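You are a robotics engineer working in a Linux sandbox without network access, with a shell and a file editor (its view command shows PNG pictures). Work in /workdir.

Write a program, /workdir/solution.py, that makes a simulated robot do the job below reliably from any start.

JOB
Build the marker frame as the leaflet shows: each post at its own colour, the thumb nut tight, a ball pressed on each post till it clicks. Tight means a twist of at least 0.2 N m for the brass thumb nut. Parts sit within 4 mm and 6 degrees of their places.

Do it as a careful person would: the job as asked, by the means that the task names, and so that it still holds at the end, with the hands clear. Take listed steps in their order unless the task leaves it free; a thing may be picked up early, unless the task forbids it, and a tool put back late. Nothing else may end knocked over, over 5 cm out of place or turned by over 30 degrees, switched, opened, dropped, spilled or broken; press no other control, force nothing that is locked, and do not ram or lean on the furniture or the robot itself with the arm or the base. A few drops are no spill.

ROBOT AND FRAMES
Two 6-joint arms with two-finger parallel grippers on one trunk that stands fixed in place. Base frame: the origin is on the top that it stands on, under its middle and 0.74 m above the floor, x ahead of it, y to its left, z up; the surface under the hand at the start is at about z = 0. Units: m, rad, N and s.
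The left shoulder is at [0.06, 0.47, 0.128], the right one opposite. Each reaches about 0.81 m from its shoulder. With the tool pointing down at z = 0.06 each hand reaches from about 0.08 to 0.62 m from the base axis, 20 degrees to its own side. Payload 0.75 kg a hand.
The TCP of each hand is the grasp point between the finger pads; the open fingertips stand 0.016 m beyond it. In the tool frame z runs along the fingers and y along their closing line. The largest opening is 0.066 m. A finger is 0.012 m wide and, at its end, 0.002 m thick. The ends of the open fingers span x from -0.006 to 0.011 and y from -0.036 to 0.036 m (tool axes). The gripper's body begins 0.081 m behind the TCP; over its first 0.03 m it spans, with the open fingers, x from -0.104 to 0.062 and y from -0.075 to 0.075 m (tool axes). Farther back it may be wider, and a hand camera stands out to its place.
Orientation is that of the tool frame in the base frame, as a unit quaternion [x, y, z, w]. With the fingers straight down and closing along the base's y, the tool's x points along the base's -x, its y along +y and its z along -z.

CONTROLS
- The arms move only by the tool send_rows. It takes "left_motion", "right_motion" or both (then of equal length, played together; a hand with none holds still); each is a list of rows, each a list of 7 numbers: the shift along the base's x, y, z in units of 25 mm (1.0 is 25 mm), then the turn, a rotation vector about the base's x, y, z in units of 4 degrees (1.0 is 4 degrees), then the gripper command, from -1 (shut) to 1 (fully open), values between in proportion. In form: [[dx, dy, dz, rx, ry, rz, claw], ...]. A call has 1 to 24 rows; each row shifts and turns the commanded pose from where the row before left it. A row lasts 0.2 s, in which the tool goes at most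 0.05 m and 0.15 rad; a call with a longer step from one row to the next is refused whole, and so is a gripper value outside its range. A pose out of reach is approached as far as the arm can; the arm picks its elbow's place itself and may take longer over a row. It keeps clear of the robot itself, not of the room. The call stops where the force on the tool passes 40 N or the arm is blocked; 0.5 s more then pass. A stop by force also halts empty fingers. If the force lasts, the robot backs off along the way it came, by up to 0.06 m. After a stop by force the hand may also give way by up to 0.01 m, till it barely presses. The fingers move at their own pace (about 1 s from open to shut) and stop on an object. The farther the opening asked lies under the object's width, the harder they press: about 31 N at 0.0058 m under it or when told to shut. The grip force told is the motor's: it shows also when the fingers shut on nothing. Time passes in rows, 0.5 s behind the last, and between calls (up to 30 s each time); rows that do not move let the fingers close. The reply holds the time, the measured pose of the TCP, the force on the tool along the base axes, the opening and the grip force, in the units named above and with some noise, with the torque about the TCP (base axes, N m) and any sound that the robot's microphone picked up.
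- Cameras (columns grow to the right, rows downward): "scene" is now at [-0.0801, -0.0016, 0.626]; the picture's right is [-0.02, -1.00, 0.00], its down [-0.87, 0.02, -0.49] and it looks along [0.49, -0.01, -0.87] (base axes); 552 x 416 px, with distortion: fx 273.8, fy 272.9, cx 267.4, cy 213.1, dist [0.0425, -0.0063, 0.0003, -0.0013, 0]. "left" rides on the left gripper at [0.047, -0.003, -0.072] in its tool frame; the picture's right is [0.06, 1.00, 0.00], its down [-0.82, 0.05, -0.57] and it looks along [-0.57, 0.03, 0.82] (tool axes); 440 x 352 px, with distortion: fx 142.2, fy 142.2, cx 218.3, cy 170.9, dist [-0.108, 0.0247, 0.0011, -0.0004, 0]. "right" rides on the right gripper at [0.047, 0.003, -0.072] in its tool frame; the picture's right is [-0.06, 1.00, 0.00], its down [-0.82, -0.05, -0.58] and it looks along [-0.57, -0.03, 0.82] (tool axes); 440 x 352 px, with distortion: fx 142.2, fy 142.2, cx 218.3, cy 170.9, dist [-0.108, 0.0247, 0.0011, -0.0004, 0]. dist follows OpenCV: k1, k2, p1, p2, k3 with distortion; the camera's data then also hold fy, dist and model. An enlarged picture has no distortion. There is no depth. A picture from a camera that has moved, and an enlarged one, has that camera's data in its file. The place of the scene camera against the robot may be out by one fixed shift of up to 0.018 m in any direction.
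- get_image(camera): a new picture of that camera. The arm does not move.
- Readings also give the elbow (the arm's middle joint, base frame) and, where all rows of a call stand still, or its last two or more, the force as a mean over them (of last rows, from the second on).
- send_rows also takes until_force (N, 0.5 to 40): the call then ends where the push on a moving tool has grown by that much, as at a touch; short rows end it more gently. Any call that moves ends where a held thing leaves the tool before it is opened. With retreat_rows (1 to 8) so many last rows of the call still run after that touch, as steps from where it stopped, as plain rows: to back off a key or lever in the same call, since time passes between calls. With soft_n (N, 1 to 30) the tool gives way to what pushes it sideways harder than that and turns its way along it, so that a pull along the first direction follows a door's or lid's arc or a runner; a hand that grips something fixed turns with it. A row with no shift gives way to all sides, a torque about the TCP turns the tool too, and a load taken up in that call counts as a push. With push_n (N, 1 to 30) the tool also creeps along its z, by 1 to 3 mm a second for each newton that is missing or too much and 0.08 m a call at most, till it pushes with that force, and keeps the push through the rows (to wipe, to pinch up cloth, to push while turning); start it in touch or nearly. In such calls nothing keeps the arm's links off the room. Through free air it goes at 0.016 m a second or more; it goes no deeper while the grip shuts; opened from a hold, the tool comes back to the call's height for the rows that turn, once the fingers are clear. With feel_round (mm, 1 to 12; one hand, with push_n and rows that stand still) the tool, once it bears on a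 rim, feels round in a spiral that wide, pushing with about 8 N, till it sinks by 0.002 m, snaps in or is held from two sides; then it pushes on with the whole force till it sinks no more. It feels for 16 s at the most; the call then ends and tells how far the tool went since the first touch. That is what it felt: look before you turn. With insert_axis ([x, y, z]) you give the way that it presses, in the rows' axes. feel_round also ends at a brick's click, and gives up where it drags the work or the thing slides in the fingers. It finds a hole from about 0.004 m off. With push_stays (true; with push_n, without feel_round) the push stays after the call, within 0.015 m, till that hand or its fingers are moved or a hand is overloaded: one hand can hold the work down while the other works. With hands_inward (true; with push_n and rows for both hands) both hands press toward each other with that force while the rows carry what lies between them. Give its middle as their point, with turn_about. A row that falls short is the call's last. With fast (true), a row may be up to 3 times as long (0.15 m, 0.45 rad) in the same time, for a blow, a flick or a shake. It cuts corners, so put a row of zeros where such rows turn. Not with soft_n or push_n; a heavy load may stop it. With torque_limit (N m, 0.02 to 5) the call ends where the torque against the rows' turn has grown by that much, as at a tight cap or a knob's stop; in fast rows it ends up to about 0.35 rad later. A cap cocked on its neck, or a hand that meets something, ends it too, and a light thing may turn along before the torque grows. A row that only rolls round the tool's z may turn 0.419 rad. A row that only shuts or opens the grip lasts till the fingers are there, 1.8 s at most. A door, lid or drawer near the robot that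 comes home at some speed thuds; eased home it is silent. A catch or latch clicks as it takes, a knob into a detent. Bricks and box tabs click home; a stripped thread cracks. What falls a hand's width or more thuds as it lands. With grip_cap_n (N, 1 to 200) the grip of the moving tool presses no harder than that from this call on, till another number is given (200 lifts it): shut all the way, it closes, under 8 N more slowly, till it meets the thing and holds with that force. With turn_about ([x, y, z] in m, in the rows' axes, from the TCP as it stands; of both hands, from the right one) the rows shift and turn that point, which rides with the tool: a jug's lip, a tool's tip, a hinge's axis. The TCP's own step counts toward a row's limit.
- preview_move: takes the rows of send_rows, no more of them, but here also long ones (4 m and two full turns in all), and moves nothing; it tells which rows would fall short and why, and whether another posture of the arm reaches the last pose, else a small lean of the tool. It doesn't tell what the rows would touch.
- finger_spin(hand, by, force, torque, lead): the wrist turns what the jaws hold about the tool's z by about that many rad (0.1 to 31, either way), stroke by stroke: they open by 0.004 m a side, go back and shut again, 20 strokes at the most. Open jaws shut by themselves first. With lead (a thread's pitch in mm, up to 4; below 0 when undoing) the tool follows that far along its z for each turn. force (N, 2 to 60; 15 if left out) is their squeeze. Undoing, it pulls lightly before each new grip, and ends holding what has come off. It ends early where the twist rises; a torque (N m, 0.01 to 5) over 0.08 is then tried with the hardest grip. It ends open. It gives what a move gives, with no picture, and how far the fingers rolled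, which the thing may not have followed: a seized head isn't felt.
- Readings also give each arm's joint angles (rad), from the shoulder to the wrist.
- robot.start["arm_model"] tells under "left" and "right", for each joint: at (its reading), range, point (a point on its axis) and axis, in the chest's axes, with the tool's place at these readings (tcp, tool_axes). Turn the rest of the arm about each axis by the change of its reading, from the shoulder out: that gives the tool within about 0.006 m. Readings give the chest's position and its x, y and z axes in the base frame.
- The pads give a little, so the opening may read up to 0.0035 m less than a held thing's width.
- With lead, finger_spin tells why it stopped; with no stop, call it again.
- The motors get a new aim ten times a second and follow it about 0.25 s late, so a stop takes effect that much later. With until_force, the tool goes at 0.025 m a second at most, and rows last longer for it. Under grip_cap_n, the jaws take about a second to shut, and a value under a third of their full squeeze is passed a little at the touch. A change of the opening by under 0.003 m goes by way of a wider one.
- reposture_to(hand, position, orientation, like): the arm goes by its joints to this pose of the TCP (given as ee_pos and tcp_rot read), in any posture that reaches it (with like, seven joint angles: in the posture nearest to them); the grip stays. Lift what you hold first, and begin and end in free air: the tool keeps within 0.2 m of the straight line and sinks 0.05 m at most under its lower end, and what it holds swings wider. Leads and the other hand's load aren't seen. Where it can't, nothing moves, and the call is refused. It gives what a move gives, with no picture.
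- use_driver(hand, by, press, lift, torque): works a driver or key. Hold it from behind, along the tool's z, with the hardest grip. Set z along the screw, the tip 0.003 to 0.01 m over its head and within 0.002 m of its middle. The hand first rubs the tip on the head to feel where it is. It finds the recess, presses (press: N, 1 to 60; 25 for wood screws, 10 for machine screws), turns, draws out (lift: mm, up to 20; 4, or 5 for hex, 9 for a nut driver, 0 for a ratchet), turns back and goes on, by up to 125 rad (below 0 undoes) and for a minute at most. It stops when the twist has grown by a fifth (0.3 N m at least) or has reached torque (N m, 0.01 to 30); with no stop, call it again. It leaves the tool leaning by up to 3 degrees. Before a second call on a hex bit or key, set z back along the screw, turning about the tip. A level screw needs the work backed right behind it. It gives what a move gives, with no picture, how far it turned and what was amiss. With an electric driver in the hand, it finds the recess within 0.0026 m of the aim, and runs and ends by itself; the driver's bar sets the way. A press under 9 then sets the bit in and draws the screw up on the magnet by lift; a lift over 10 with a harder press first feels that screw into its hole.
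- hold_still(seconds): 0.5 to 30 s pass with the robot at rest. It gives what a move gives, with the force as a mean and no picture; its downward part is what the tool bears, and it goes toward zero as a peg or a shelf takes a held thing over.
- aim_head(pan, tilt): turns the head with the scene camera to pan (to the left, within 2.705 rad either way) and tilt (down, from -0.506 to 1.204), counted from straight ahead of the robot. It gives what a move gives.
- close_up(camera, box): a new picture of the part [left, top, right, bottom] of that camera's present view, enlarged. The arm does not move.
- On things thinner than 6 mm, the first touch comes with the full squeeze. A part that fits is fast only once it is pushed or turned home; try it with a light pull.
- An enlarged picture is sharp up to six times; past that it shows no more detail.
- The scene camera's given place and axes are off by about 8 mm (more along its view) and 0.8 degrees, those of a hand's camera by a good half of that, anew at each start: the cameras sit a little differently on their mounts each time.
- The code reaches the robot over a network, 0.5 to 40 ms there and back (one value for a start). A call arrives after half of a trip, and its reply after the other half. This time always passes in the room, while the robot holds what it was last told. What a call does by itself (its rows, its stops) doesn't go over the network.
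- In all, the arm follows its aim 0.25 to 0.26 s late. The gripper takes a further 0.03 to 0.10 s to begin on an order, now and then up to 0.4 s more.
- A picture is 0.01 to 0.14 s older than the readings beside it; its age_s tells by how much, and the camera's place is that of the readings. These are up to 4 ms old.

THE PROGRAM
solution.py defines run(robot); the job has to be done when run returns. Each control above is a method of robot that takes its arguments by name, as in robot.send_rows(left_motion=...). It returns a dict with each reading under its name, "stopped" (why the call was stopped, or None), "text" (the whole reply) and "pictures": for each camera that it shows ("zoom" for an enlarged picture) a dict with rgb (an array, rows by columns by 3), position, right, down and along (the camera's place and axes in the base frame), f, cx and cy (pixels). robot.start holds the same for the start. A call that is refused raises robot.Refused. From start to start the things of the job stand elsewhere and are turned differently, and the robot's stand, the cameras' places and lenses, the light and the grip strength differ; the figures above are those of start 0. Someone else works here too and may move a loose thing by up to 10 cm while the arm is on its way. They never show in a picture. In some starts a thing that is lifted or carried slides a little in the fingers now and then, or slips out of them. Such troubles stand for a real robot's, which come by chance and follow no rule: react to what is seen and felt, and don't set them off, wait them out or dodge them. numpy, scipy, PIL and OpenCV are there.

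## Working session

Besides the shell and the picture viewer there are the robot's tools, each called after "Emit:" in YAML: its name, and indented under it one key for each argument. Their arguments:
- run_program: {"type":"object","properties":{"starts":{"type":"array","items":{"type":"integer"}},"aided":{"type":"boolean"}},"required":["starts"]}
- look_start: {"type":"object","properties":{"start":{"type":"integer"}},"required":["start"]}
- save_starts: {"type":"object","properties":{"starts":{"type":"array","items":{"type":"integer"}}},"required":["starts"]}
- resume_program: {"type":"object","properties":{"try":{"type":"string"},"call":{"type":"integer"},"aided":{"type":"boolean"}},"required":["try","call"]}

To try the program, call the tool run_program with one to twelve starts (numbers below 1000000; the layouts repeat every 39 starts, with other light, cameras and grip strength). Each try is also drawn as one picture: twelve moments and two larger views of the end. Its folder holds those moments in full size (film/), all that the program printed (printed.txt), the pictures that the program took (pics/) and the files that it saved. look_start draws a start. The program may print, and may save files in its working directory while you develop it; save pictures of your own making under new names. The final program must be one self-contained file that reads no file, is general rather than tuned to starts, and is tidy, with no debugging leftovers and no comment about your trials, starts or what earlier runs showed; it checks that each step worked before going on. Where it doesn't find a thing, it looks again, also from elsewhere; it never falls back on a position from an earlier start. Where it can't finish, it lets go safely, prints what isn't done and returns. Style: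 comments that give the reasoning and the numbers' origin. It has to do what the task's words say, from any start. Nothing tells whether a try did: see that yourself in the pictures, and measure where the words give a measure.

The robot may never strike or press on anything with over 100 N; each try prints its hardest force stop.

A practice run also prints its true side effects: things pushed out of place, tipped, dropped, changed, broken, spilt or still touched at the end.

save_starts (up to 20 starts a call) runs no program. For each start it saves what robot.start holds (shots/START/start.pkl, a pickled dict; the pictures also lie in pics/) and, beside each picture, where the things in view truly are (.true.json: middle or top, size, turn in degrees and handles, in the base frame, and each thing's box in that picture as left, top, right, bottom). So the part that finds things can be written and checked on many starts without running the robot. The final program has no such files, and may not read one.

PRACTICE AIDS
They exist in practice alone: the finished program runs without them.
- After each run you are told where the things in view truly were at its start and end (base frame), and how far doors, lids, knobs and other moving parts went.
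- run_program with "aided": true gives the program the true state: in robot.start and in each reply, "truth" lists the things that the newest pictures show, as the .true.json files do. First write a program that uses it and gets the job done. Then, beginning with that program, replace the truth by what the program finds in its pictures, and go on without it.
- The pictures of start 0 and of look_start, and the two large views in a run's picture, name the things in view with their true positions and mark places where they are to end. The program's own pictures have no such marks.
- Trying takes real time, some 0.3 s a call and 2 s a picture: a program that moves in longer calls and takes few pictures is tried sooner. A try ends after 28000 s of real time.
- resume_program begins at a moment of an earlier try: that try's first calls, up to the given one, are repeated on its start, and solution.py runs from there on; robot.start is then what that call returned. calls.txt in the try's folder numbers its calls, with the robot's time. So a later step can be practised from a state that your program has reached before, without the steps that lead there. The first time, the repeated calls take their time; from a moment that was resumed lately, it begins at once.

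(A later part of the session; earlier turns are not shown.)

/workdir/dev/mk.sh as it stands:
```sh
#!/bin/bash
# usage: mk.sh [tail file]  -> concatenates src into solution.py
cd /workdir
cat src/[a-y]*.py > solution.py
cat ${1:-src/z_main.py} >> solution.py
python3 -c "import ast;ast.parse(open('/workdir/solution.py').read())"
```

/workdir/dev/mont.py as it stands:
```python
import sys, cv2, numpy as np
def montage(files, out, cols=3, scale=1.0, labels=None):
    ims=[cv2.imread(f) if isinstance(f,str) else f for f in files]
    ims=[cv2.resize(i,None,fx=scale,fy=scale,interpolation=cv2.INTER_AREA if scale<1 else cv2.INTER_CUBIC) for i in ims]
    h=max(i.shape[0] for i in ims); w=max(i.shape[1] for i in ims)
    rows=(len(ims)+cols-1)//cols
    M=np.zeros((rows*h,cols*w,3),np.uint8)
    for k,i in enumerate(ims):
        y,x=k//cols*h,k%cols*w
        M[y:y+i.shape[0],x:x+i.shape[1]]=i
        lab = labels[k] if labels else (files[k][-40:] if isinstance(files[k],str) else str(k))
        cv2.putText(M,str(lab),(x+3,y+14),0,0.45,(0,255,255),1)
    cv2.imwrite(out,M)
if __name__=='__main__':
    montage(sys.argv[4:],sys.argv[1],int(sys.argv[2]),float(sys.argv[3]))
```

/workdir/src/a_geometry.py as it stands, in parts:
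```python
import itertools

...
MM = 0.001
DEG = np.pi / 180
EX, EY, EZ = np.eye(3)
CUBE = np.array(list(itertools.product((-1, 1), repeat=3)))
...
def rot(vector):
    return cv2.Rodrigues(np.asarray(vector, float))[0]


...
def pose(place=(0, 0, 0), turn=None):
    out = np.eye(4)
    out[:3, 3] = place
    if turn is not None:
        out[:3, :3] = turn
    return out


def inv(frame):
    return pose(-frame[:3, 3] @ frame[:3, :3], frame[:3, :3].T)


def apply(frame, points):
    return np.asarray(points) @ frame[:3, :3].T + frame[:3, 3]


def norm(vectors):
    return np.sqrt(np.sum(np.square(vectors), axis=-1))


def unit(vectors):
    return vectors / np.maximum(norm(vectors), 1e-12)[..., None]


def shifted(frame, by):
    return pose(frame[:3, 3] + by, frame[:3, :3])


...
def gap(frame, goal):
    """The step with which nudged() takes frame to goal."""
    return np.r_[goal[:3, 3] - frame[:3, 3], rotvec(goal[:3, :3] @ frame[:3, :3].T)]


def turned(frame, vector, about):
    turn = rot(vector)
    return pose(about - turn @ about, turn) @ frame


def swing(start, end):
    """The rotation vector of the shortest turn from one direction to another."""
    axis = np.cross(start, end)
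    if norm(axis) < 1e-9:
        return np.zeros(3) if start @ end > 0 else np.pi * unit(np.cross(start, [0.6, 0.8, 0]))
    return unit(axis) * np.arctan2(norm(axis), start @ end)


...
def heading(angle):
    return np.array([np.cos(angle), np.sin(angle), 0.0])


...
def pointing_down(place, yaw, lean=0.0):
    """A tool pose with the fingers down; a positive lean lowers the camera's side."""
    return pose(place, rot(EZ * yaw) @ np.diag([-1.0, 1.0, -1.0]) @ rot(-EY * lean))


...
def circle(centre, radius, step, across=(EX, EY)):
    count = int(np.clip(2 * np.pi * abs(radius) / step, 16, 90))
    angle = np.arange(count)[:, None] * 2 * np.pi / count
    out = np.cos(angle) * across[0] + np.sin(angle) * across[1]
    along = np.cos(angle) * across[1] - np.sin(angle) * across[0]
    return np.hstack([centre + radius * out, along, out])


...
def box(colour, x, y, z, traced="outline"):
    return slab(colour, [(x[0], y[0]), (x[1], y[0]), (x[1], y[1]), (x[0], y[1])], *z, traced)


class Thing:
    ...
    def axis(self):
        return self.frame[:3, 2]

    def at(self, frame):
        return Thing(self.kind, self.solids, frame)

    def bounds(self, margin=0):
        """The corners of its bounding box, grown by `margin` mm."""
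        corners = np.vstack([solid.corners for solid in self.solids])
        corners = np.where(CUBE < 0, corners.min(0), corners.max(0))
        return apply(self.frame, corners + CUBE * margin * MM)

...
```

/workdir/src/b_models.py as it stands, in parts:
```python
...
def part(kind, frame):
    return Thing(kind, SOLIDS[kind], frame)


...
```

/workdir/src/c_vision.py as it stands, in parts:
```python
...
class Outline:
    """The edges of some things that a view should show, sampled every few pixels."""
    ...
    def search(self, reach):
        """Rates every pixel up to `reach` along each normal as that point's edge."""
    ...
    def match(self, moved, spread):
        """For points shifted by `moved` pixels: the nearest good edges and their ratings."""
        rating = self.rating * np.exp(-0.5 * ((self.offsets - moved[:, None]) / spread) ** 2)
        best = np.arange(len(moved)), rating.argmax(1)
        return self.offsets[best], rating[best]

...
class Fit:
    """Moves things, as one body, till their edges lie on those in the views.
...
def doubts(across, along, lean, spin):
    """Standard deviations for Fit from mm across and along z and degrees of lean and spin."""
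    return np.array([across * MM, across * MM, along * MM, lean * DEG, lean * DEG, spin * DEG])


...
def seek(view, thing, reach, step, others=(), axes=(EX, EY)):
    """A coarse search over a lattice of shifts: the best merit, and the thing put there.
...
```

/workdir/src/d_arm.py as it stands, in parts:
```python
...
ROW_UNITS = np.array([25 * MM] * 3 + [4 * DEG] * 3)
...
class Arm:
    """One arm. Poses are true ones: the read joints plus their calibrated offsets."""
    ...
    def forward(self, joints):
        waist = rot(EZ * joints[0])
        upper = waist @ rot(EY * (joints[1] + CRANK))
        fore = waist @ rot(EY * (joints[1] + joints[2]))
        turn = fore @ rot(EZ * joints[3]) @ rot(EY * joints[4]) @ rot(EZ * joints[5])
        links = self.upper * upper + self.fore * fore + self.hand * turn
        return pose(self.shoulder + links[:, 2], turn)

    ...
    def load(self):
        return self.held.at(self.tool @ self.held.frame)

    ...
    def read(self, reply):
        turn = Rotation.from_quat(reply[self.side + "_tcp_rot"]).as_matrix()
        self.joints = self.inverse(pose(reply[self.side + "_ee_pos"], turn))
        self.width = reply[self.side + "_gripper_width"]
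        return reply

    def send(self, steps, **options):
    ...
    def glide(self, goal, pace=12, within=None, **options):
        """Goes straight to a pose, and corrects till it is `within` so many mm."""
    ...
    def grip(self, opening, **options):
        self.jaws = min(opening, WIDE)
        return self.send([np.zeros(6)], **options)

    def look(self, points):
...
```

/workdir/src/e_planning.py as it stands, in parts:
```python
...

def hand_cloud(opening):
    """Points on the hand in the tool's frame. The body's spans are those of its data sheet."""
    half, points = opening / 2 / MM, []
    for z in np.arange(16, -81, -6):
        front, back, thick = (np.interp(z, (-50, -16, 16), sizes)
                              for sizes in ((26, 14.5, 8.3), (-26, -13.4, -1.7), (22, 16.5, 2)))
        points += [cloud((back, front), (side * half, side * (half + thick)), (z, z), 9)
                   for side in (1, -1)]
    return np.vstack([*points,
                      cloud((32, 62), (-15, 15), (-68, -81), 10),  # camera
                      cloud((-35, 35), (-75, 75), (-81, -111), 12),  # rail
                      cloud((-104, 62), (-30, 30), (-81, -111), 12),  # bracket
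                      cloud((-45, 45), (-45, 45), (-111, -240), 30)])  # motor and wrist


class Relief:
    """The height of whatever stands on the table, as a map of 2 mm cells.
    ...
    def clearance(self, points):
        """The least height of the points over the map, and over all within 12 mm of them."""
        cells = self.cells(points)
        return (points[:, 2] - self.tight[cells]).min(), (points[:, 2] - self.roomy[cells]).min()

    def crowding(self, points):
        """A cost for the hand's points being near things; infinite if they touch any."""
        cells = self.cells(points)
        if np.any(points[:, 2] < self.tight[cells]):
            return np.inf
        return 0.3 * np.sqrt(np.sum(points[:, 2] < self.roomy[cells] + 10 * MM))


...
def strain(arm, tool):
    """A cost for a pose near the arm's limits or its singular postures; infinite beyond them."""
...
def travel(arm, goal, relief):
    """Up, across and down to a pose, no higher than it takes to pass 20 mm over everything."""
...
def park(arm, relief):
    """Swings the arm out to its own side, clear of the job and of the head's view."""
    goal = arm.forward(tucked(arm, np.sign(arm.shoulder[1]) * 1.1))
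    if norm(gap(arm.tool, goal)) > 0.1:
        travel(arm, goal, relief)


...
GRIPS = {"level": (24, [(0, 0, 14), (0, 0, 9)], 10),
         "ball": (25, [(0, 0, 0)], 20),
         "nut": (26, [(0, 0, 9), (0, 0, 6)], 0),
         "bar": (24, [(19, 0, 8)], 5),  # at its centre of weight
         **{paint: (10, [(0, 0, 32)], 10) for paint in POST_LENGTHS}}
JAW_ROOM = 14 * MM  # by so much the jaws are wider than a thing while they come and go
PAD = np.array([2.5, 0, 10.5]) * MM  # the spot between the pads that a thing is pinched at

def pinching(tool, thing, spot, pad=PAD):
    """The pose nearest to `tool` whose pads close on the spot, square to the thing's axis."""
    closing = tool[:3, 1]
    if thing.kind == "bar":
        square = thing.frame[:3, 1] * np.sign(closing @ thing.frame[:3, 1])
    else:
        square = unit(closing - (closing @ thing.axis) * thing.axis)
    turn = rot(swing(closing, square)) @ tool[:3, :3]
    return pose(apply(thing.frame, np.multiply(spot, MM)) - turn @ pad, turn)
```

```bash
cd /workdir && python3 - <<'E'
s=open('src/e_planning.py').read()
i=s.index('def pinching')
s=s[:i]+'''def grasps(arm, thing, relief):
    """The ways for an arm to take a thing, cheapest first: (cost, the thing in the tool's frame)."""
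    width, spots, _ = GRIPS[thing.kind]
    hand, found = hand_cloud(width * MM + JAW_ROOM), []
    for (rank, spot), yaw, lean in itertools.product(enumerate(spots), YAWS, LEANS):
        turn = pointing_down(thing.place, yaw, lean)[:3, :3]
        if thing.kind == "bar":
            closing = thing.frame[:3, 1] * np.sign(turn[:, 1] @ thing.frame[:3, 1])
        else:
            closing = unit(turn[:, 1] - (turn[:, 1] @ thing.axis) * thing.axis)
        if closing @ turn[:, 1] < np.cos(12 * DEG):
            continue
        turn = rot(swing(turn[:, 1], closing)) @ turn
        pad = PAD * EZ if thing.kind == "nut" and not lean else PAD  # on the wrist's axis
        tool = pose(apply(thing.frame, np.multiply(spot, MM)) - turn @ pad, turn)
        cost = strain(arm, tool) + strain(arm, shifted(tool, 70 * MM * EZ))
        if cost < np.inf:
            # A thin or low thing is pinched a little above its spot, to spare the table.
            rise = np.clip(1.5 * MM - relief.clearance(apply(tool, hand))[0], 0, 4 * MM)
            tool = shifted(tool, rise * EZ)
            cost += relief.crowding(apply(tool, hand)) + 2 * rank + 0.5 * rise / MM + lean ** 2
            found.append((cost, thing.at(inv(tool) @ thing.frame)))
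    return sorted((way for way in found if way[0] < np.inf), key=lambda way: way[0])


def placement(arm, held, goal, relief, spins=YAWS):
    """The best (cost, goal) for a held thing, among spins of the goal about the vertical."""
    hand, best = hand_cloud(GRIPS[held.kind][0] * MM + JAW_ROOM), (np.inf, goal)
    for spin in spins:
        frame = turned(goal, spin * EZ, goal[:3, 3])
        tool = frame @ inv(held.frame)
        cost = strain(arm, tool) + strain(arm, shifted(tool, 70 * MM * EZ))
        if cost < best[0]:
            cost += relief.crowding(apply(tool, hand))
            best = min(best, (cost, frame), key=lambda way: way[0])
    return best


'''
s=s.replace('JAW_ROOM = 14','''YAWS = np.arange(-180, 180, 15) * DEG
LEANS = np.array([-45, -38, -25, -12, 0, 12, 22, 32, 42, 50]) * DEG
JAW_ROOM = 14''').replace('def hand_cloud','@functools.cache\ndef hand_cloud')
open('src/e_planning.py','w').write(s)
E
sed -i 's/^import itertools/import functools\nimport itertools/' src/a_geometry.py
cat > dev/t_common.py <<'E'
import pickle,time,base64,zlib
np.set_printoptions(precision=2,suppress=True,linewidth=200)
U=doubts(1,1,1,1)
NAMES={'bubble level':'level','long red post':'red','marker ball':'ball','brass thumb nut':'nut','cross bar':'bar','medium blue post':'blue','short yellow post':'yellow','marker plate':'plate'}
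MID={'level':9,'red':46,'blue':36,'yellow':26,'ball':-2.5,'nut':7,'bar':15,'plate':55}
def truth(T):
    out=[]
    for t in T:
        if t['name'] not in NAMES: continue
        k=NAMES[t['name']]; R=rot(EZ*t['yaw']*DEG)
        out.append(part(k,pose(t['centre']-R@(MID[k]*MM*EZ+(k=='bar')*.0187*EX),R))); out[-1].tilt=t['tilt']
    return out
NPIC=[0]
def show(view,things,tag=''):
    im=cv2.resize(np.uint8(np.clip(view.rgb[:,:,::-1],0,255)),None,fx=2,fy=2,interpolation=cv2.INTER_CUBIC)
    o=Outline(view,things)
    if len(o.points):
        o.search(4); off,w=o.match(np.zeros(len(o.points)),1.0)
        for p,a,b in zip(o.pixels,off,w):
            cv2.circle(im,tuple(np.int32(np.round(((p+.5)*2-.5)*16))),20,(0,255,0) if b>.08 and abs(a)<1.2 else (255,0,255),-1,cv2.LINE_AA,4)
    NPIC[0]+=1; cv2.imwrite('o%03d_%s.jpg'%(NPIC[0],tag),im)
def say(arm,tag,r):
    known=('time','left_','right_','left joints','right joints','chest','head')
    print('   ',tag,'t',r['time'],'w',r[arm.side+'_gripper_width'],'F',r[arm.side+'_ft_force'],[l for l in r['text'].split('\n') if not l.startswith(known)])
E
cat > dev/t2.py <<'E'
def pick(arm,thing,held,relief,others):
    w=GRIPS[thing.kind][0]*MM
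    arm.jaws=w+JAW_ROOM
    grasp=lambda: thing.frame@inv(held.frame)
    clear=thing.bounds()[:,2].max()-apply(grasp(),hand_cloud(arm.jaws))[:,2].min()
    travel(arm,shifted(grasp(),EZ*(clear+.02)),relief)
    views=[]
    for k,h in enumerate((max(clear-.03,.008),0,None)):
        v=arm.look(thing.bounds(15)); views.append(v)
        if not k: _,thing=seek(v,thing,14,2,others)
        f=Fit(views[-2:],[thing],doubts(3,3,2,2 if thing.kind=='bar' else .01),others)
        print('  see',thing.kind,'%.2f'%f.support,f.count,gap(thing.frame,f.frame)/U,f.frame[:3,3]*1000); thing=thing.at(f.frame); show(v,[thing],'pick')
        if h is not None: arm.glide(shifted(grasp(),EZ*h),within=1)
    print('  off',gap(arm.tool,grasp())/U)
    arm.held=thing.at(inv(arm.tool)@thing.frame)
    say(arm,'close',arm.grip(0))
    say(arm,'lift',arm.glide(shifted(arm.tool,EZ*.03),pace=6))
    inhand(arm,arm.look(arm.load.bounds(8)))
def inhand(arm,v):
    f=Fit([v],[arm.load],doubts(1.5,1.5,4,2 if arm.held.kind=='bar' else .01),axes=arm.load.frame[:3,:3]); H=inv(arm.tool)@f.frame
    print('  held %.2f'%f.support,f.count,gap(arm.held.frame,H)/U,apply(H,np.array(GRIPS[arm.held.kind][1][0])*MM)*1000); arm.held=arm.held.at(H); show(v,[arm.load],'held')
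def servo(arm,site,local,clear,relief,post=None):
    goal=site[0].frame@local
    if arm.held.kind!='bar': c,goal=placement(arm,arm.held,goal,relief)
    travel(arm,shifted(goal,EZ*(clear+.02))@inv(arm.held.frame),relief)
    for h in (clear+.004,clear+.002,None):
        wide=arm.look(site[0].bounds()); close=arm.look(np.vstack([arm.load.bounds(3),goal[:3,3]+EZ*clear+CUBE*.02]))
        inhand(arm,close)
        f=Fit([wide,close],site,doubts(2,2,1,1),[arm.load]); print('  site %.2f'%f.support,f.count,gap(site[0].frame,f.frame)/U)
        site=[t.at(f.motion@t.frame) for t in site]; goal=site[0].frame@local
        if post is not None:
            f=Fit([wide,close],[site[post]],doubts(.3,.3,1.5,.01),[arm.load,*site[:post],*site[post+1:]]); print('  post %.2f'%f.support,gap(site[post].frame,f.frame)/U); goal=f.motion@goal
        show(wide,site+[arm.load],'site')
        if arm.held.kind!='bar': goal=pose(goal[:3,3],rot(swing(arm.load.axis,goal[:3,2]))@arm.load.frame[:3,:3])
        print('  err',gap(goal,arm.load.frame)/U)
        if h is not None: arm.glide(shifted(goal,goal[:3,2]*h)@inv(arm.held.frame),pace=6,within=.5)
    show(close,site+[arm.load],'site')
    return goal,site
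def choose(arm,thing,goal,relief):
    best=None
    for c,held in grasps(arm,thing,relief)[:60]:
        lean=np.arcsin(-held.axis[0]); 
        if thing.kind=='nut' and abs(lean)>.05: continue
        c+=placement(arm,held,goal,relief,[0] if thing.kind=='bar' else YAWS)[0]+4*(lean-GRIPS[thing.kind][2]*DEG)**2
        if best is None or c<best[0]: best=c,held,lean
    print(thing.kind,'cost %.2f lean %.0f'%(best[0],best[2]/DEG)); return best[1]
def run(robot):
    now=robot.start; S0,T0,cal,PF=pickle.loads(zlib.decompress(base64.b64decode(STATE)))
    class Fake: start=S0
    arms=[Arm(Fake,s) for s in ('left','right')]
    for a in arms: a.robot=robot; a.offsets,a.mount=cal[a.side]; a.read(robot.hold_still(seconds=.5))
    things=truth(T0); M=PF@inv(things[0].frame); things=[t.at(M@t.frame) for t in things]; site=[things.pop(0)]
    rack=Thing('rack',[box('light',(-90,90),(-65,65),(0,18))],M@pose([.236,.246,0],rot(EZ*-74*DEG)))
    clutter=np.zeros(Relief.SHAPE,np.float32)
    L,R=arms
    def job(arm,kind,local,clear,post=None,n=0):
        nonlocal site
        th=[t for t in things if t.kind==kind][n]; things.remove(th)
        relief=Relief(things+site+[rack],clutter)
        held=choose(arm,th,site[0].frame@local,relief)
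        pick(arm,th,held,Relief(things+site+[rack,th],clutter),things+site+[rack])
        goal,s=servo(arm,site,local,clear,relief,post)
        def rep(tag,r): say(arm,tag,r); print('      at',gap(goal,arm.load.frame)/U)
        rep('down',arm.glide(shifted(goal,EZ*(clear-.005))@inv(arm.held.frame),pace=2))
        rep('down',arm.glide(shifted(goal,EZ*(-.001))@inv(arm.held.frame),pace=3))
        for n in (5,12,20)[:3 if kind!='level' else 2]: rep('push%d'%n,arm.send([np.zeros(6)]*8,push_n=n,insert_axis=[0,0,-1]))
        inhand(arm,arm.look(arm.load.bounds(10)))
        rep('open',arm.grip(arm.width+JAW_ROOM)); th=arm.load; arm.held=None
        arm.glide(shifted(arm.tool,EZ*.03),pace=6)
        v=arm.look(th.bounds(25)); f=Fit([v],s,doubts(2,2,1,1),[th]); g=Fit([v],[th],doubts(2,2,3,.01),s); show(v,[th.at(g.frame)]+[t.at(f.motion@t.frame) for t in s],'done')
        print('  final',(inv(f.frame@local)@g.frame)[:3,2:].T*[[1/DEG],[1000]])
        print([(t['name'],t['centre'],t['tilt']) for t in robot.get_image(camera=arm.side)['truth'] if norm(np.array(t['centre'])-site[0].place)<.15])
        site=site+[th.at(site[0].frame@local)]
    job(L,'level',pose([.062,0,.011]),.0047)
    job(L,'red',pose([-.075,.048,.011]),.018)
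    job(L,'blue',pose([-.075,-.048,.011]),.018)
    park(L,Relief(things+site,clutter))
    job(R,'ball',pose([-.075,-.048,.011+.066+.0175]),.006,3,4)
E
cat > dev/st.py <<'E'
import pickle,zlib,base64,json,glob,sys,numpy as np
s,run=sys.argv[1:3]
S=pickle.load(open(f'/workdir/shots/{s}/start.pkl','rb'))
for p in S['pictures'].values(): p['rgb']=p['rgb']*0
T=json.load(open(glob.glob(f'/workdir/shots/{s}/pics/*scene*.true.json')[0])); T=T if isinstance(T,list) else T['things']
print('STATE=%r'%base64.b64encode(zlib.compress(pickle.dumps((S,T,*pickle.load(open(f'/workdir/runs/{run}/cal.pkl','rb')))))))
E
(python3 dev/st.py 0 008_start0; cat dev/t_common.py dev/t2.py) > /tmp/tail.py; dev/mk.sh /tmp/tail.py
```

```text
(no output)
```

Emit:
resume_program:
  try: "008_start0"
  call: 43
  aided: true

```text
start 0: the program ran to its end; ended at 293 s after 216 calls; force stops 0; side effects: none; picture: runs/009_start0/film.png
truly, at the start (base frame, m): marker plate middle [0.311, 0.036, 0.055], turned -5.0 degrees; bubble level middle [0.412, 0.227, 0.009], turned 167.0 degrees; cross bar middle [0.394, -0.27, 0.015], turned 84.0 degrees; medium blue post middle [0.188, 0.253, 0.04], turned -74.0 degrees; short yellow post middle [0.175, 0.296, 0.03], turned -74.0 degrees; long red post middle [0.287, 0.234, 0.05], turned -74.0 degrees; medium blue post middle [0.274, 0.277, 0.04], turned -74.0 degrees; short yellow post middle [0.2, 0.209, 0.03], turned -74.0 degrees; long red post middle [0.262, 0.321, 0.05], turned -74.0 degrees; brass thumb nut middle [0.242, -0.372, 0.007], turned -90.0 degrees; marker ball middle [0.102, -0.083, 0.015], turned 171.0 degrees; marker ball middle [0.133, -0.221, 0.015], turned -135.0 degrees; marker ball middle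 [0.223, -0.296, 0.025], turned -156.0 degrees; marker ball middle [0.198, -0.071, 0.015], turned -87.0 degrees; marker ball middle [0.272, -0.226, 0.025], turned -113.0 degrees; marker ball middle [0.28, -0.309, 0.025], turned 69.0 degrees
truly, at the end (base frame, m): marker plate middle [0.311, 0.035, 0.055], turned -5.0 degrees; cross bar middle [0.394, -0.27, 0.015], turned 84.0 degrees; medium blue post middle [0.232, -0.005, 0.05], turned -97.0 degrees; short yellow post middle [0.175, 0.296, 0.03], turned -74.0 degrees; long red post middle [0.241, 0.09, 0.06], turned -95.0 degrees; medium blue post middle [0.274, 0.278, 0.04], turned -74.0 degrees; short yellow post middle [0.2, 0.21, 0.03], turned -74.0 degrees; long red post middle [0.262, 0.321, 0.05], turned -74.0 degrees; brass thumb nut middle [0.242, -0.372, 0.007], turned -90.0 degrees; marker ball middle [0.102, -0.083, 0.015], turned 171.0 degrees; marker ball middle [0.133, -0.221, 0.015], turned -135.0 degrees; marker ball middle [0.223, -0.296, 0.025], turned -156.0 degrees; marker ball middle [0.198, -0.071, 0.015], turned -87.0 degrees; marker ball middle [0.232, -0.005, 0.094], turned -66.0 degrees; marker ball middle [0.28, -0.309, 0.025], turned 69.0 degrees; marker board middle [0.275, -0.23, 0.008], turned -90.0 degrees
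.37]
  held 0.57 38 [ 0.85  0.05 -1.45  0.05  1.9  -0.01] [ 4.05 -0.01  6.32]
    open t 225.6 w 0.0226 F [0.1, 3.6, 19.2] []
      at [ 6.44 -0.96 -2.53  0.5  -0.33 -0.02]
  final [[-0.19  0.31 57.29]
 [ 0.51 -1.46 -2.35]]
[('marker plate', [0.311, 0.035, 0.055], 0), ('bubble level', [0.373, 0.029, 0.023], 0), ('medium blue post', [0.232, -0.005, 0.05], 0), ('long red post', [0.241, 0.09, 0.06], 0)]
ball cost 0.19 lean 12
  see ball 0.98 58 [ 2.11 -0.44 -2.73  0.12 -0.05  0.  ] [ 269.68 -227.76   24.77]
  see ball 0.95 118 [ 0.12  0.15 -0.35  0.07  0.09  0.  ] [ 269.8  -227.61   24.42]
  see ball 0.99 130 [-0.29  0.03  0.25 -0.1  -0.59 -0.  ] [ 269.51 -227.58   24.67]
  off [ 0.01 -0.24  1.25 -0.27 -0.81 -0.02]
    close t 258.5 w 0.0227 F [0.2, -0.5, 2.1] []
    lift t 260.2 w 0.0227 F [-0.1, 1.1, -6.0] []
  held 0.88 71 [ 0.34  0.26 -0.34 -0.15 -0.16  0.03] [ 2.5  -0.05  8.95]
  held 0.78 69 [ 0.21  0.   -0.37 -0.04 -0.2   0.01] [ 2.71 -0.05  8.58]
  site 0.91 460 [ 0.   -0.82 -0.01 -0.09  0.13 -0.17]
  post 0.83 [ 0.02 -0.06  0.04  0.28 -0.2  -0.  ]
  err [ 1.02  0.63 20.84 -0.53  0.43  0.  ]
  held 0.73 65 [ 0.04  0.   -0.07  0.07  0.04 -0.01] [ 2.74 -0.05  8.52]
  site 0.93 459 [ 0.09  0.19 -0.12  0.09 -0.02 -0.08]
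  post 0.91 [ 0.01 -0.08  0.03  0.54 -0.33 -0.  ]
  err [ 0.41  1.26 11.5  -0.31  0.01 -0.  ]
  held 0.79 70 [ 0.03  0.02 -0.03  0.04  0.1  -0.01] [ 2.78 -0.03  8.48]
  site 0.94 452 [-0.08  0.01  0.23 -0.05 -0.01  0.08]
  post 0.92 [ 0.   -0.03 -0.01  0.74 -0.41 -0.  ]
  err [ 0.69  0.51  9.14 -0.12  0.27  0.  ]
    down t 280.6 w 0.0227 F [0.9, 1.3, 2.6] []
      at [ 1.07  0.58  3.21  0.15 -0.08 -0.03]
    down t 281.6 w 0.0227 F [1.1, 1.3, 3.6] []
      at [ 0.49  0.29  0.21  0.31 -0.11  0.02]
    push5 t 283.7 w 0.0227 F [1.4, 2.2, 7.9] ['heard: snap']
      at [ 0.72  1.57 -0.79  0.69 -0.27  0.05]
    push12 t 285.8 w 0.0227 F [1.2, 4.0, 14.2] []
      at [ 1.83  3.52 -0.9   1.29 -0.57  0.13]
    push20 t 287.9 w 0.0227 F [0.3, 1.2, 22.0] []
      at [ 3.48  6.86 -1.63  2.76 -1.12  0.19]
  held 0.71 56 [ 0.18  0.02 -0.36  0.15  6.75  0.02] [ 2.95 -0.01  8.13]
    open t 290.4 w 0.0367 F [0.1, 0.6, 2.7] []
      at [ -0.03  -0.61 -21.23  -5.71   2.75   0.26]
  final [[  2.18   4.3   57.09]
 [ -1.34  -1.37 -21.85]]
[('marker plate', [0.311, 0.035, 0.055], 0), ('bubble level', [0.373, 0.029, 0.023], 0), ('medium blue post', [0.232, -0.005, 0.05], 0), ('long red post', [0.241, 0.09, 0.06], 0), ('marker ball', [0.232, -0.005, 0.094], 0)]
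```

```bash
cd /workdir && head -75 runs/009_start0/printed.txt | cut -c1-170; ls runs/009_start0 | head -70 | tr '\n' ' '
```

```text
level cost 3.57 lean 12
  see level 0.97 90 [ 0.61 -0.67 -3.43  0.53  0.51 -0.  ] [406.6  227.51  -3.43]
  see level 0.84 157 [ 0.39 -0.2  -0.26  0.18 -0.68 -0.  ] [406.99 227.31  -3.69]
  see level 0.91 170 [ 0.36 -0.54 -0.65  0.14  0.27  0.  ] [407.34 226.77  -4.34]
  off [ 0.5  -0.06  0.62  0.17  0.18 -0.15]
    close t 95.4 w 0.0225 F [0.5, 0.1, 3.0] []
    lift t 97.1 w 0.0225 F [1.8, -0.3, -6.8] []
  held 0.86 96 [-0.62 -0.57  0.16  0.38 -0.35 -0.08] [ 1.59 -0.08 10.09]
  held 0.57 65 [-0.26  0.06 -0.73 -0.03 -5.35 -0.04] [ 2.61 -0.02  9.15]
  site 0.81 262 [-1.38  0.34 -0.18 -0.47  0.49  0.13]
  err [ 0.99  0.26 24.76 -1.43  6.22 -0.04]
  held 0.65 79 [-2.15  0.03  1.19 -0.43 -2.94  0.03] [ 1.18 -0.1  10.27]
  site 0.77 195 [-0.39  1.34 -0.24 -0.13 -0.19  0.99]
  err [-1.5  -2.31 11.5  -1.55  2.31 -0.02]
  held 0.65 82 [ 0.01  0.02 -0.42 -0.22 -0.75  0.01] [ 1.38 -0.13  9.85]
  site 0.71 153 [-0.25  0.18  0.25  0.1   0.07 -0.05]
  err [ 1.59  2.57  6.66 -0.19  0.44 -0.  ]
    down t 120.7 w 0.0225 F [-1.9, 11.7, 8.2] []
      at [ 3.49  1.89  4.09 -0.07 -0.01  0.01]
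    down t 121.8 w 0.0226 F [7.7, 0.5, 16.6] []
      at [ 4.07  1.57  4.03 -0.19 -0.4   0.26]
    push5 t 124.0 w 0.0225 F [5.6, 3.5, 9.5] []
      at [ 4.15  2.02  4.04 -0.06 -0.37  0.61]
    push12 t 126.1 w 0.0226 F [5.7, 1.8, 13.2] []
      at [ 4.05  2.12  4.04 -0.06 -0.37  0.61]
  held 0.72 74 [ 0.01  0.04 -0.03 -0.01  0.2  -0.  ] [ 1.34 -0.09  9.82]
    open t 128.5 w 0.0365 F [-4.9, 6.4, -1.1] []
      at [ 3.54  2.88  4.1   0.24 -0.5   0.61]
  final [[-4.37  0.75 57.12]
 [ 2.18  0.27  2.24]]
[('marker plate', [0.31, 0.037, 0.055], 0), ('bubble level', [0.372, 0.032, 0.023], 0)]
red cost 1.16 lean -0
  see red 0.90 53 [-0.28 -0.46 -4.93 -0.38 -0.23 -0.  ] [282.68 232.27  -0.93]
  see red 0.91 104 [-0.43  0.59 -0.4   0.4   0.36 -0.  ] [282.25 232.86  -1.33]
  see red 0.94 101 [ 0.62 -0.49  0.89 -0.64 -0.8   0.  ] [282.87 232.37  -0.44]
  off [-0.19  0.26  0.34 -0.27 -0.63 -0.16]
    close t 148.9 w 0.0087 F [-3.4, 3.0, 0.0] []
    lift t 150.6 w 0.0087 F [0.8, -0.8, -5.7] []
  held 0.82 51 [-0.37 -0.36  0.16  0.46  1.64 -0.  ] [ 1.41 -0.   10.34]
  held 0.84 51 [-0.25  0.09 -0.02 -0.1  -0.3   0.  ] [ 1.33  0.03 10.32]
  site 0.92 240 [-0.78 -0.89  0.12 -0.22  0.3  -0.4 ]
  err [ 2.59 -1.15 37.41  0.05 -0.33  0.  ]
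  held 0.86 54 [ 0.3  -0.05 -0.03 -0.    0.23  0.  ] [ 1.5  -0.02 10.29]
  site 0.81 220 [ 0.07 -0.02  0.23 -0.26  0.04 -0.09]
  err [ 0.51 -1.21 22.51  0.29 -0.04 -0.  ]
  held 0.86 55 [ 1.83 -0.08  0.04  0.05  1.4   0.  ] [ 2.55 -0.07 10.36]
  site 0.79 211 [ 0.02 -0.08  0.37 -0.2  -0.04 -0.03]
  err [-0.96  1.74 20.11  1.75  0.62 -0.02]
    down t 166.5 w 0.0087 F [3.0, -7.3, -1.6] []
      at [-0.36  0.37 10.52  0.28 -0.13  0.06]
    down t 167.8 w 0.0087 F [-0.7, 0.4, 3.1] []
      at [-0.36  0.    0.79 -0.28  0.05 -0.07]
    push5 t 169.9 w 0.0087 F [-0.9, 0.2, 8.8] []
      at [-0.29 -0.35 -2.72 -0.38  0.1   0.04]
    push12 t 172.0 w 0.0087 F [-0.7, -0.4, 14.0] []
      at [ 0.38 -1.64 -3.21 -0.8  -0.18  0.06]
    push20 t 174.2 w 0.0087 F [-2.9, 5.4, 20.3] []
      at [ 0.85 -2.99 -4.8  -1.43 -0.35  0.07]
  held 0.64 39 [ 0.35  0.54  1.13 -0.57  3.3   0.03] [ 1.06  0.15 11.61]
    open t 176.1 w 0.0222 F [-5.4, 7.4, 19.2] []
      at [-3.71 -4.76 -8.18  1.48  0.54 -0.01]
  final [[ 0.15 -0.25 57.3 ]
 [ 0.84 -1.56 -7.23]]
[('marker plate', [0.311, 0.035, 0.055], 0), ('bubble level', [0.373, 0.029, 0.023], 0), ('long red post', [0.241, 0.09, 0.06], 0)]
blue cost 1.16 lean -0
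  see blue 0.32 18 [-3.33  5.22 -4.98 -3.11 -1.49  0.  ] [184.56 246.61  -0.98]
  see blue 0.35 38 [-0.17 -0.02  0.87 -0.27 -0.   -0.  ] [184.4  246.58  -0.11]
  see blue 0.53 55 [-0.14  1.3   0.78  0.68 -0.14  0.  ] [184.26 247.88   0.67]
  off [-0.1   1.19  1.91  1.02 -0.11  0.16]
    close t 192.7 w 0.0087 F [-0.8, 1.1, 0.4] []
    lift t 194.4 w 0.0087 F [0.3, -0.4, -4.6] []
  held 0.55 36 [ 0.83 -1.   -0.25  0.57  1.96 -0.03] [ 3.33 -0.08  8.26]
  held 0.85 60 [ 1.2   0.06 -0.43 -0.05  0.7   0.  ] [ 4.15 -0.05  7.85]
  site 0.92 464 [-0.6  -0.75 -0.41  0.03  0.19 -0.43]
  err [ 0.14  3.18 30.93  1.26  0.17 -0.  ]
calls.txt film film.png o001_pick.jpg o002_pick.jpg o003_pick.jpg o004_held.jpg o005_held.jpg o006_site.jpg o007_held.jpg o008_site.jpg o009_held.jpg o010_site.jpg o011_site.jpg o012_held.jpg o013_done.jpg o014_pick.jpg o015_pick.jpg o016_pick.jpg o017_held.jpg o018_held.jpg o019_site.jpg o020_held.jpg o021_site.jpg o022_held.jpg o023_site.jpg o024_site.jpg o025_held.jpg o026_done.jpg o027_pick.jpg o028_pick.jpg o029_pick.jpg o030_held.jpg o031_held.jpg o032_site.jpg o033_held.jpg o034_site.jpg o035_held.jpg o036_site.jpg o037_site.jpg o038_held.jpg o039_done.jpg o040_pick.jpg o041_pick.jpg o042_pick.jpg o043_held.jpg o044_held.jpg o045_site.jpg o046_held.jpg o047_site.jpg o048_held.jpg o049_site.jpg o050_site.jpg o051_held.jpg o052_done.jpg pics printed.txt solution.py 
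```

```bash
cd /workdir && rm -f view/*; R=runs/009_start0; python3 dev/mont.py view/a.png 3 0.55 $R/o002_pick.jpg $R/o010_site.jpg $R/o011_site.jpg $R/o012_held.jpg $R/o013_done.jpg $R/o024_site.jpg $R/o027_pick.jpg $R/o049_site.jpg $R/o050_site.jpg; python3 -c "
import json,glob
T=json.load(open(glob.glob('shots/0/pics/*scene*.true.json')[0]));T=T if isinstance(T,list) else T['things']
for t in T[:7]: print(t)"
```

```text
{'name': 'marker plate', 'centre': [0.311, 0.036, 0.055], 'size': [0.19, 0.136, 0.109], 'yaw': -5.0, 'tilt': 0, 'foot_top_z': [0.0, 0.109], 'box': [213, 167, 273, 235]}
{'name': 'bubble level', 'centre': [0.412, 0.227, 0.009], 'size': [0.024, 0.024, 0.018], 'yaw': 167.0, 'tilt': 0, 'foot_top_z': [0.0, 0.018], 'box': [170, 165, 181, 175]}
{'name': 'cross bar', 'centre': [0.394, -0.27, 0.015], 'size': [0.179, 0.024, 0.03], 'yaw': 84.0, 'tilt': 0, 'foot_top_z': [0.0, 0.03], 'box': [322, 161, 391, 178]}
{'name': 'medium blue post', 'centre': [0.188, 0.253, 0.04], 'size': [0.01, 0.01, 0.072], 'yaw': -74.0, 'tilt': 0, 'foot_top_z': [0.004, 0.076], 'box': [140, 233, 154, 247]}
{'name': 'short yellow post', 'centre': [0.175, 0.296, 0.03], 'size': [0.01, 0.01, 0.052], 'yaw': -74.0, 'tilt': 0, 'foot_top_z': [0.004, 0.056], 'box': [122, 242, 134, 252]}
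{'name': 'long red post', 'centre': [0.287, 0.234, 0.05], 'size': [0.01, 0.01, 0.092], 'yaw': -74.0, 'tilt': 0, 'foot_top_z': [0.004, 0.096], 'box': [153, 190, 168, 210]}
{'name': 'medium blue post', 'centre': [0.274, 0.277, 0.04], 'size': [0.01, 0.01, 0.072], 'yaw': -74.0, 'tilt': 0, 'foot_top_z': [0.004, 0.076], 'box': [136, 199, 150, 215]}
```

View /workdir/view/a.png

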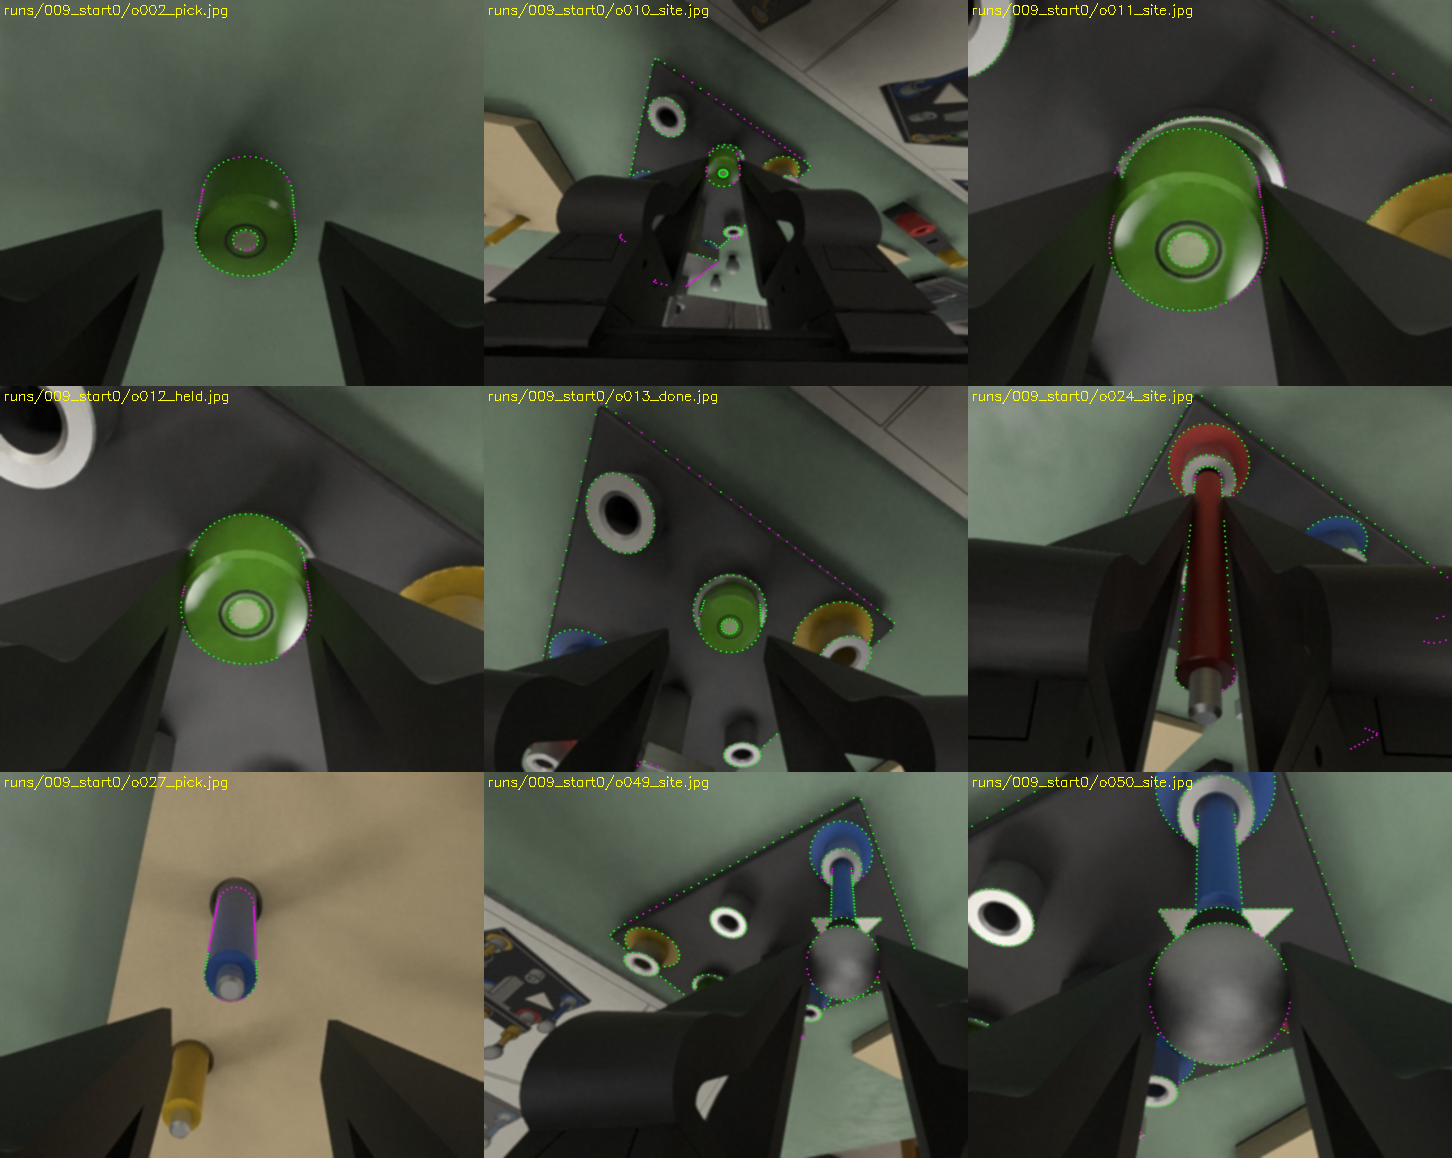

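```bash
cd /workdir
cat > dev/t3.py <<'E'
def run(robot):
    rng=np.random.default_rng(int(robot.start['left_ee_pos'][0]*1e4))
    arms=[Arm(robot,s) for s in ('left','right')]
    relief=Relief([],np.zeros(Relief.SHAPE,np.float32))
    for a in arms: park(a,relief)
    for a,r in zip(arms,(.53,.45)):
        w=np.sign(a.shoulder[1])*1.5
        travel(a,pointing_down(a.shoulder*[1,1,0]+r*heading(w)+EZ*.2,w,20*DEG),relief)
    log=[]
    for i in range(110):
        n=1 if i<55 else 4
        rows={};D=[]
        for a in arms:
            d=rng.uniform(-1,1,6)*[10,35,16,10,10,12]*rng.choice([.4,1,1],6)*1e-3; D.append(d)
            rows[a.side+'_motion']=[[*(gap(a.tool,a.forward(a.joints+d))/ROW_UNITS/n),1]]*n
        q0=[a.joints for a in arms]
        r=robot.send_rows(**rows); [a.read(r) for a in arms]; q1=[a.joints for a in arms]
        r=robot.hold_still(seconds=.5); [a.read(r) for a in arms]
        log.append((D,q0,q1,[a.joints for a in arms],r))
    pickle.dump(log,open('log.pkl','wb'))
E
cat dev/t_common.py dev/t3.py > /tmp/tail.py; dev/mk.sh /tmp/tail.py
```

```text
(no output)
```

Emit:
run_program:
  starts: [0,1,2]
  aided: true

```text
start 0: the program ran to its end; ended at 249 s after 229 calls; force stops 0; side effects: none; picture: runs/010_start0/film.png
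truly, at the start (base frame, m): marker plate middle [0.311, 0.036, 0.055], turned -5.0 degrees; bubble level middle [0.412, 0.227, 0.009], turned 167.0 degrees; cross bar middle [0.394, -0.27, 0.015], turned 84.0 degrees; medium blue post middle [0.188, 0.253, 0.04], turned -74.0 degrees; short yellow post middle [0.175, 0.296, 0.03], turned -74.0 degrees; long red post middle [0.287, 0.234, 0.05], turned -74.0 degrees; medium blue post middle [0.274, 0.277, 0.04], turned -74.0 degrees; short yellow post middle [0.2, 0.209, 0.03], turned -74.0 degrees; long red post middle [0.262, 0.321, 0.05], turned -74.0 degrees; brass thumb nut middle [0.242, -0.372, 0.007], turned -90.0 degrees; marker ball middle [0.102, -0.083, 0.015], turned 171.0 degrees; marker ball middle [0.133, -0.221, 0.015], turned -135.0 degrees; marker ball middle [0.223, -0.296, 0.025], turned -156.0 degrees; marker ball middle [0.198, -0.071, 0.015], turned -87.0 degrees; marker ball middle [0.272, -0.226, 0.025], turned -113.0 degrees; marker ball middle [0.28, -0.309, 0.025], turned 69.0 degrees
truly, at the end (base frame, m): marker plate middle [0.311, 0.036, 0.055], turned -5.0 degrees; bubble level middle [0.412, 0.227, 0.009], turned 167.0 degrees; cross bar middle [0.394, -0.27, 0.015], turned 84.0 degrees; medium blue post middle [0.188, 0.253, 0.04], turned -74.0 degrees; short yellow post middle [0.175, 0.296, 0.03], turned -74.0 degrees; long red post middle [0.287, 0.234, 0.05], turned -74.0 degrees; medium blue post middle [0.274, 0.277, 0.04], turned -74.0 degrees; short yellow post middle [0.2, 0.209, 0.03], turned -74.0 degrees; long red post middle [0.262, 0.321, 0.05], turned -74.0 degrees; brass thumb nut middle [0.242, -0.372, 0.007], turned -90.0 degrees; marker ball middle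 [0.102, -0.083, 0.015], turned 171.0 degrees; marker ball middle [0.133, -0.221, 0.015], turned -135.0 degrees; marker ball middle [0.223, -0.296, 0.025], turned -156.0 degrees; marker ball middle [0.198, -0.071, 0.015], turned -87.0 degrees; marker ball middle [0.272, -0.226, 0.025], turned -113.0 degrees; marker ball middle [0.28, -0.309, 0.025], turned 69.0 degrees

start 1: the program ran to its end; ended at 253 s after 230 calls; force stops 0; side effects: none; picture: runs/010_start1/film.png
truly, at the start (base frame, m): marker plate middle [0.22, 0.034, 0.055], turned 90.0 degrees; bubble level middle [0.207, 0.385, 0.009], turned 102.0 degrees; cross bar middle [0.39, -0.195, 0.025], turned 81.0 degrees; medium blue post middle [0.25, 0.266, 0.04], turned -87.0 degrees; short yellow post middle [0.248, 0.311, 0.03], turned -87.0 degrees; long red post middle [0.343, 0.226, 0.05], turned -87.0 degrees; medium blue post middle [0.34, 0.271, 0.04], turned -87.0 degrees; short yellow post middle [0.253, 0.221, 0.03], turned -87.0 degrees; long red post middle [0.337, 0.316, 0.05], turned -87.0 degrees; brass thumb nut middle [0.019, -0.151, 0.007], turned -147.0 degrees; marker ball middle [0.105, -0.063, 0.015], turned -144.0 degrees; marker ball middle [0.067, -0.136, 0.015], turned 107.0 degrees; marker ball middle [0.244, -0.251, 0.025], turned -104.0 degrees; marker ball middle [0.316, -0.143, 0.025], turned 8.0 degrees; marker ball middle [0.305, -0.215, 0.025], turned -104.0 degrees; marker ball middle [0.293, -0.263, 0.025], turned -104.0 degrees
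truly, at the end (base frame, m): marker plate middle [0.22, 0.034, 0.055], turned 90.0 degrees; bubble level middle [0.207, 0.385, 0.009], turned 102.0 degrees; cross bar middle [0.39, -0.195, 0.025], turned 81.0 degrees; medium blue post middle [0.25, 0.266, 0.04], turned -87.0 degrees; short yellow post middle [0.248, 0.311, 0.03], turned -87.0 degrees; long red post middle [0.343, 0.226, 0.05], turned -87.0 degrees; medium blue post middle [0.34, 0.271, 0.04], turned -87.0 degrees; short yellow post middle [0.253, 0.221, 0.03], turned -87.0 degrees; long red post middle [0.337, 0.316, 0.05], turned -87.0 degrees; brass thumb nut middle [0.019, -0.151, 0.007], turned -147.0 degrees; marker ball middle [0.105, -0.063, 0.015], turned -144.0 degrees; marker ball middle [0.067, -0.136, 0.015], turned 107.0 degrees; marker ball middle [0.244, -0.251, 0.025], turned -104.0 degrees; marker ball middle [0.316, -0.143, 0.025], turned 8.0 degrees; marker ball middle [0.305, -0.215, 0.025], turned -104.0 degrees; marker ball middle [0.293, -0.263, 0.025], turned -104.0 degrees

start 2: the program ran to its end; ended at 250 s after 229 calls; force stops 0; side effects: none; picture: runs/010_start2/film.png
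truly, at the start (base frame, m): marker plate middle [0.286, 0.047, 0.055], turned -95.0 degrees; bubble level middle [0.363, 0.238, 0.009], turned -103.0 degrees; cross bar middle [0.419, -0.196, 0.015], turned -72.0 degrees; medium blue post middle [0.19, 0.303, 0.04], turned -80.0 degrees; short yellow post middle [0.182, 0.347, 0.03], turned -80.0 degrees; long red post middle [0.286, 0.275, 0.05], turned -80.0 degrees; medium blue post middle [0.278, 0.319, 0.04], turned -80.0 degrees; short yellow post middle [0.198, 0.259, 0.03], turned -80.0 degrees; long red post middle [0.27, 0.363, 0.05], turned -80.0 degrees; brass thumb nut middle [0.195, -0.327, 0.013], turned 175.0 degrees; marker ball middle [0.105, 0.026, 0.015], turned 20.0 degrees; marker ball middle [0.065, -0.156, 0.015], turned 115.0 degrees; marker ball middle [0.099, -0.27, 0.015], turned -152.0 degrees; marker ball middle [0.27, -0.132, 0.025], turned -93.0 degrees; marker ball middle [0.267, -0.182, 0.025], turned -93.0 degrees; marker ball middle [0.264, -0.232, 0.025], turned -93.0 degrees
truly, at the end (base frame, m): marker plate middle [0.286, 0.047, 0.055], turned -95.0 degrees; bubble level middle [0.363, 0.238, 0.009], turned -103.0 degrees; cross bar middle [0.419, -0.196, 0.015], turned -72.0 degrees; medium blue post middle [0.19, 0.303, 0.04], turned -80.0 degrees; short yellow post middle [0.182, 0.347, 0.03], turned -80.0 degrees; long red post middle [0.286, 0.275, 0.05], turned -80.0 degrees; medium blue post middle [0.278, 0.319, 0.04], turned -80.0 degrees; short yellow post middle [0.198, 0.259, 0.03], turned -80.0 degrees; long red post middle [0.27, 0.363, 0.05], turned -80.0 degrees; brass thumb nut middle [0.195, -0.327, 0.013], turned 175.0 degrees; marker ball middle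 [0.105, 0.026, 0.015], turned 20.0 degrees; marker ball middle [0.065, -0.156, 0.015], turned 115.0 degrees; marker ball middle [0.099, -0.27, 0.015], turned -152.0 degrees; marker ball middle [0.27, -0.132, 0.025], turned -93.0 degrees; marker ball middle [0.267, -0.182, 0.025], turned -93.0 degrees; marker ball middle [0.264, -0.232, 0.025], turned -93.0 degrees
```

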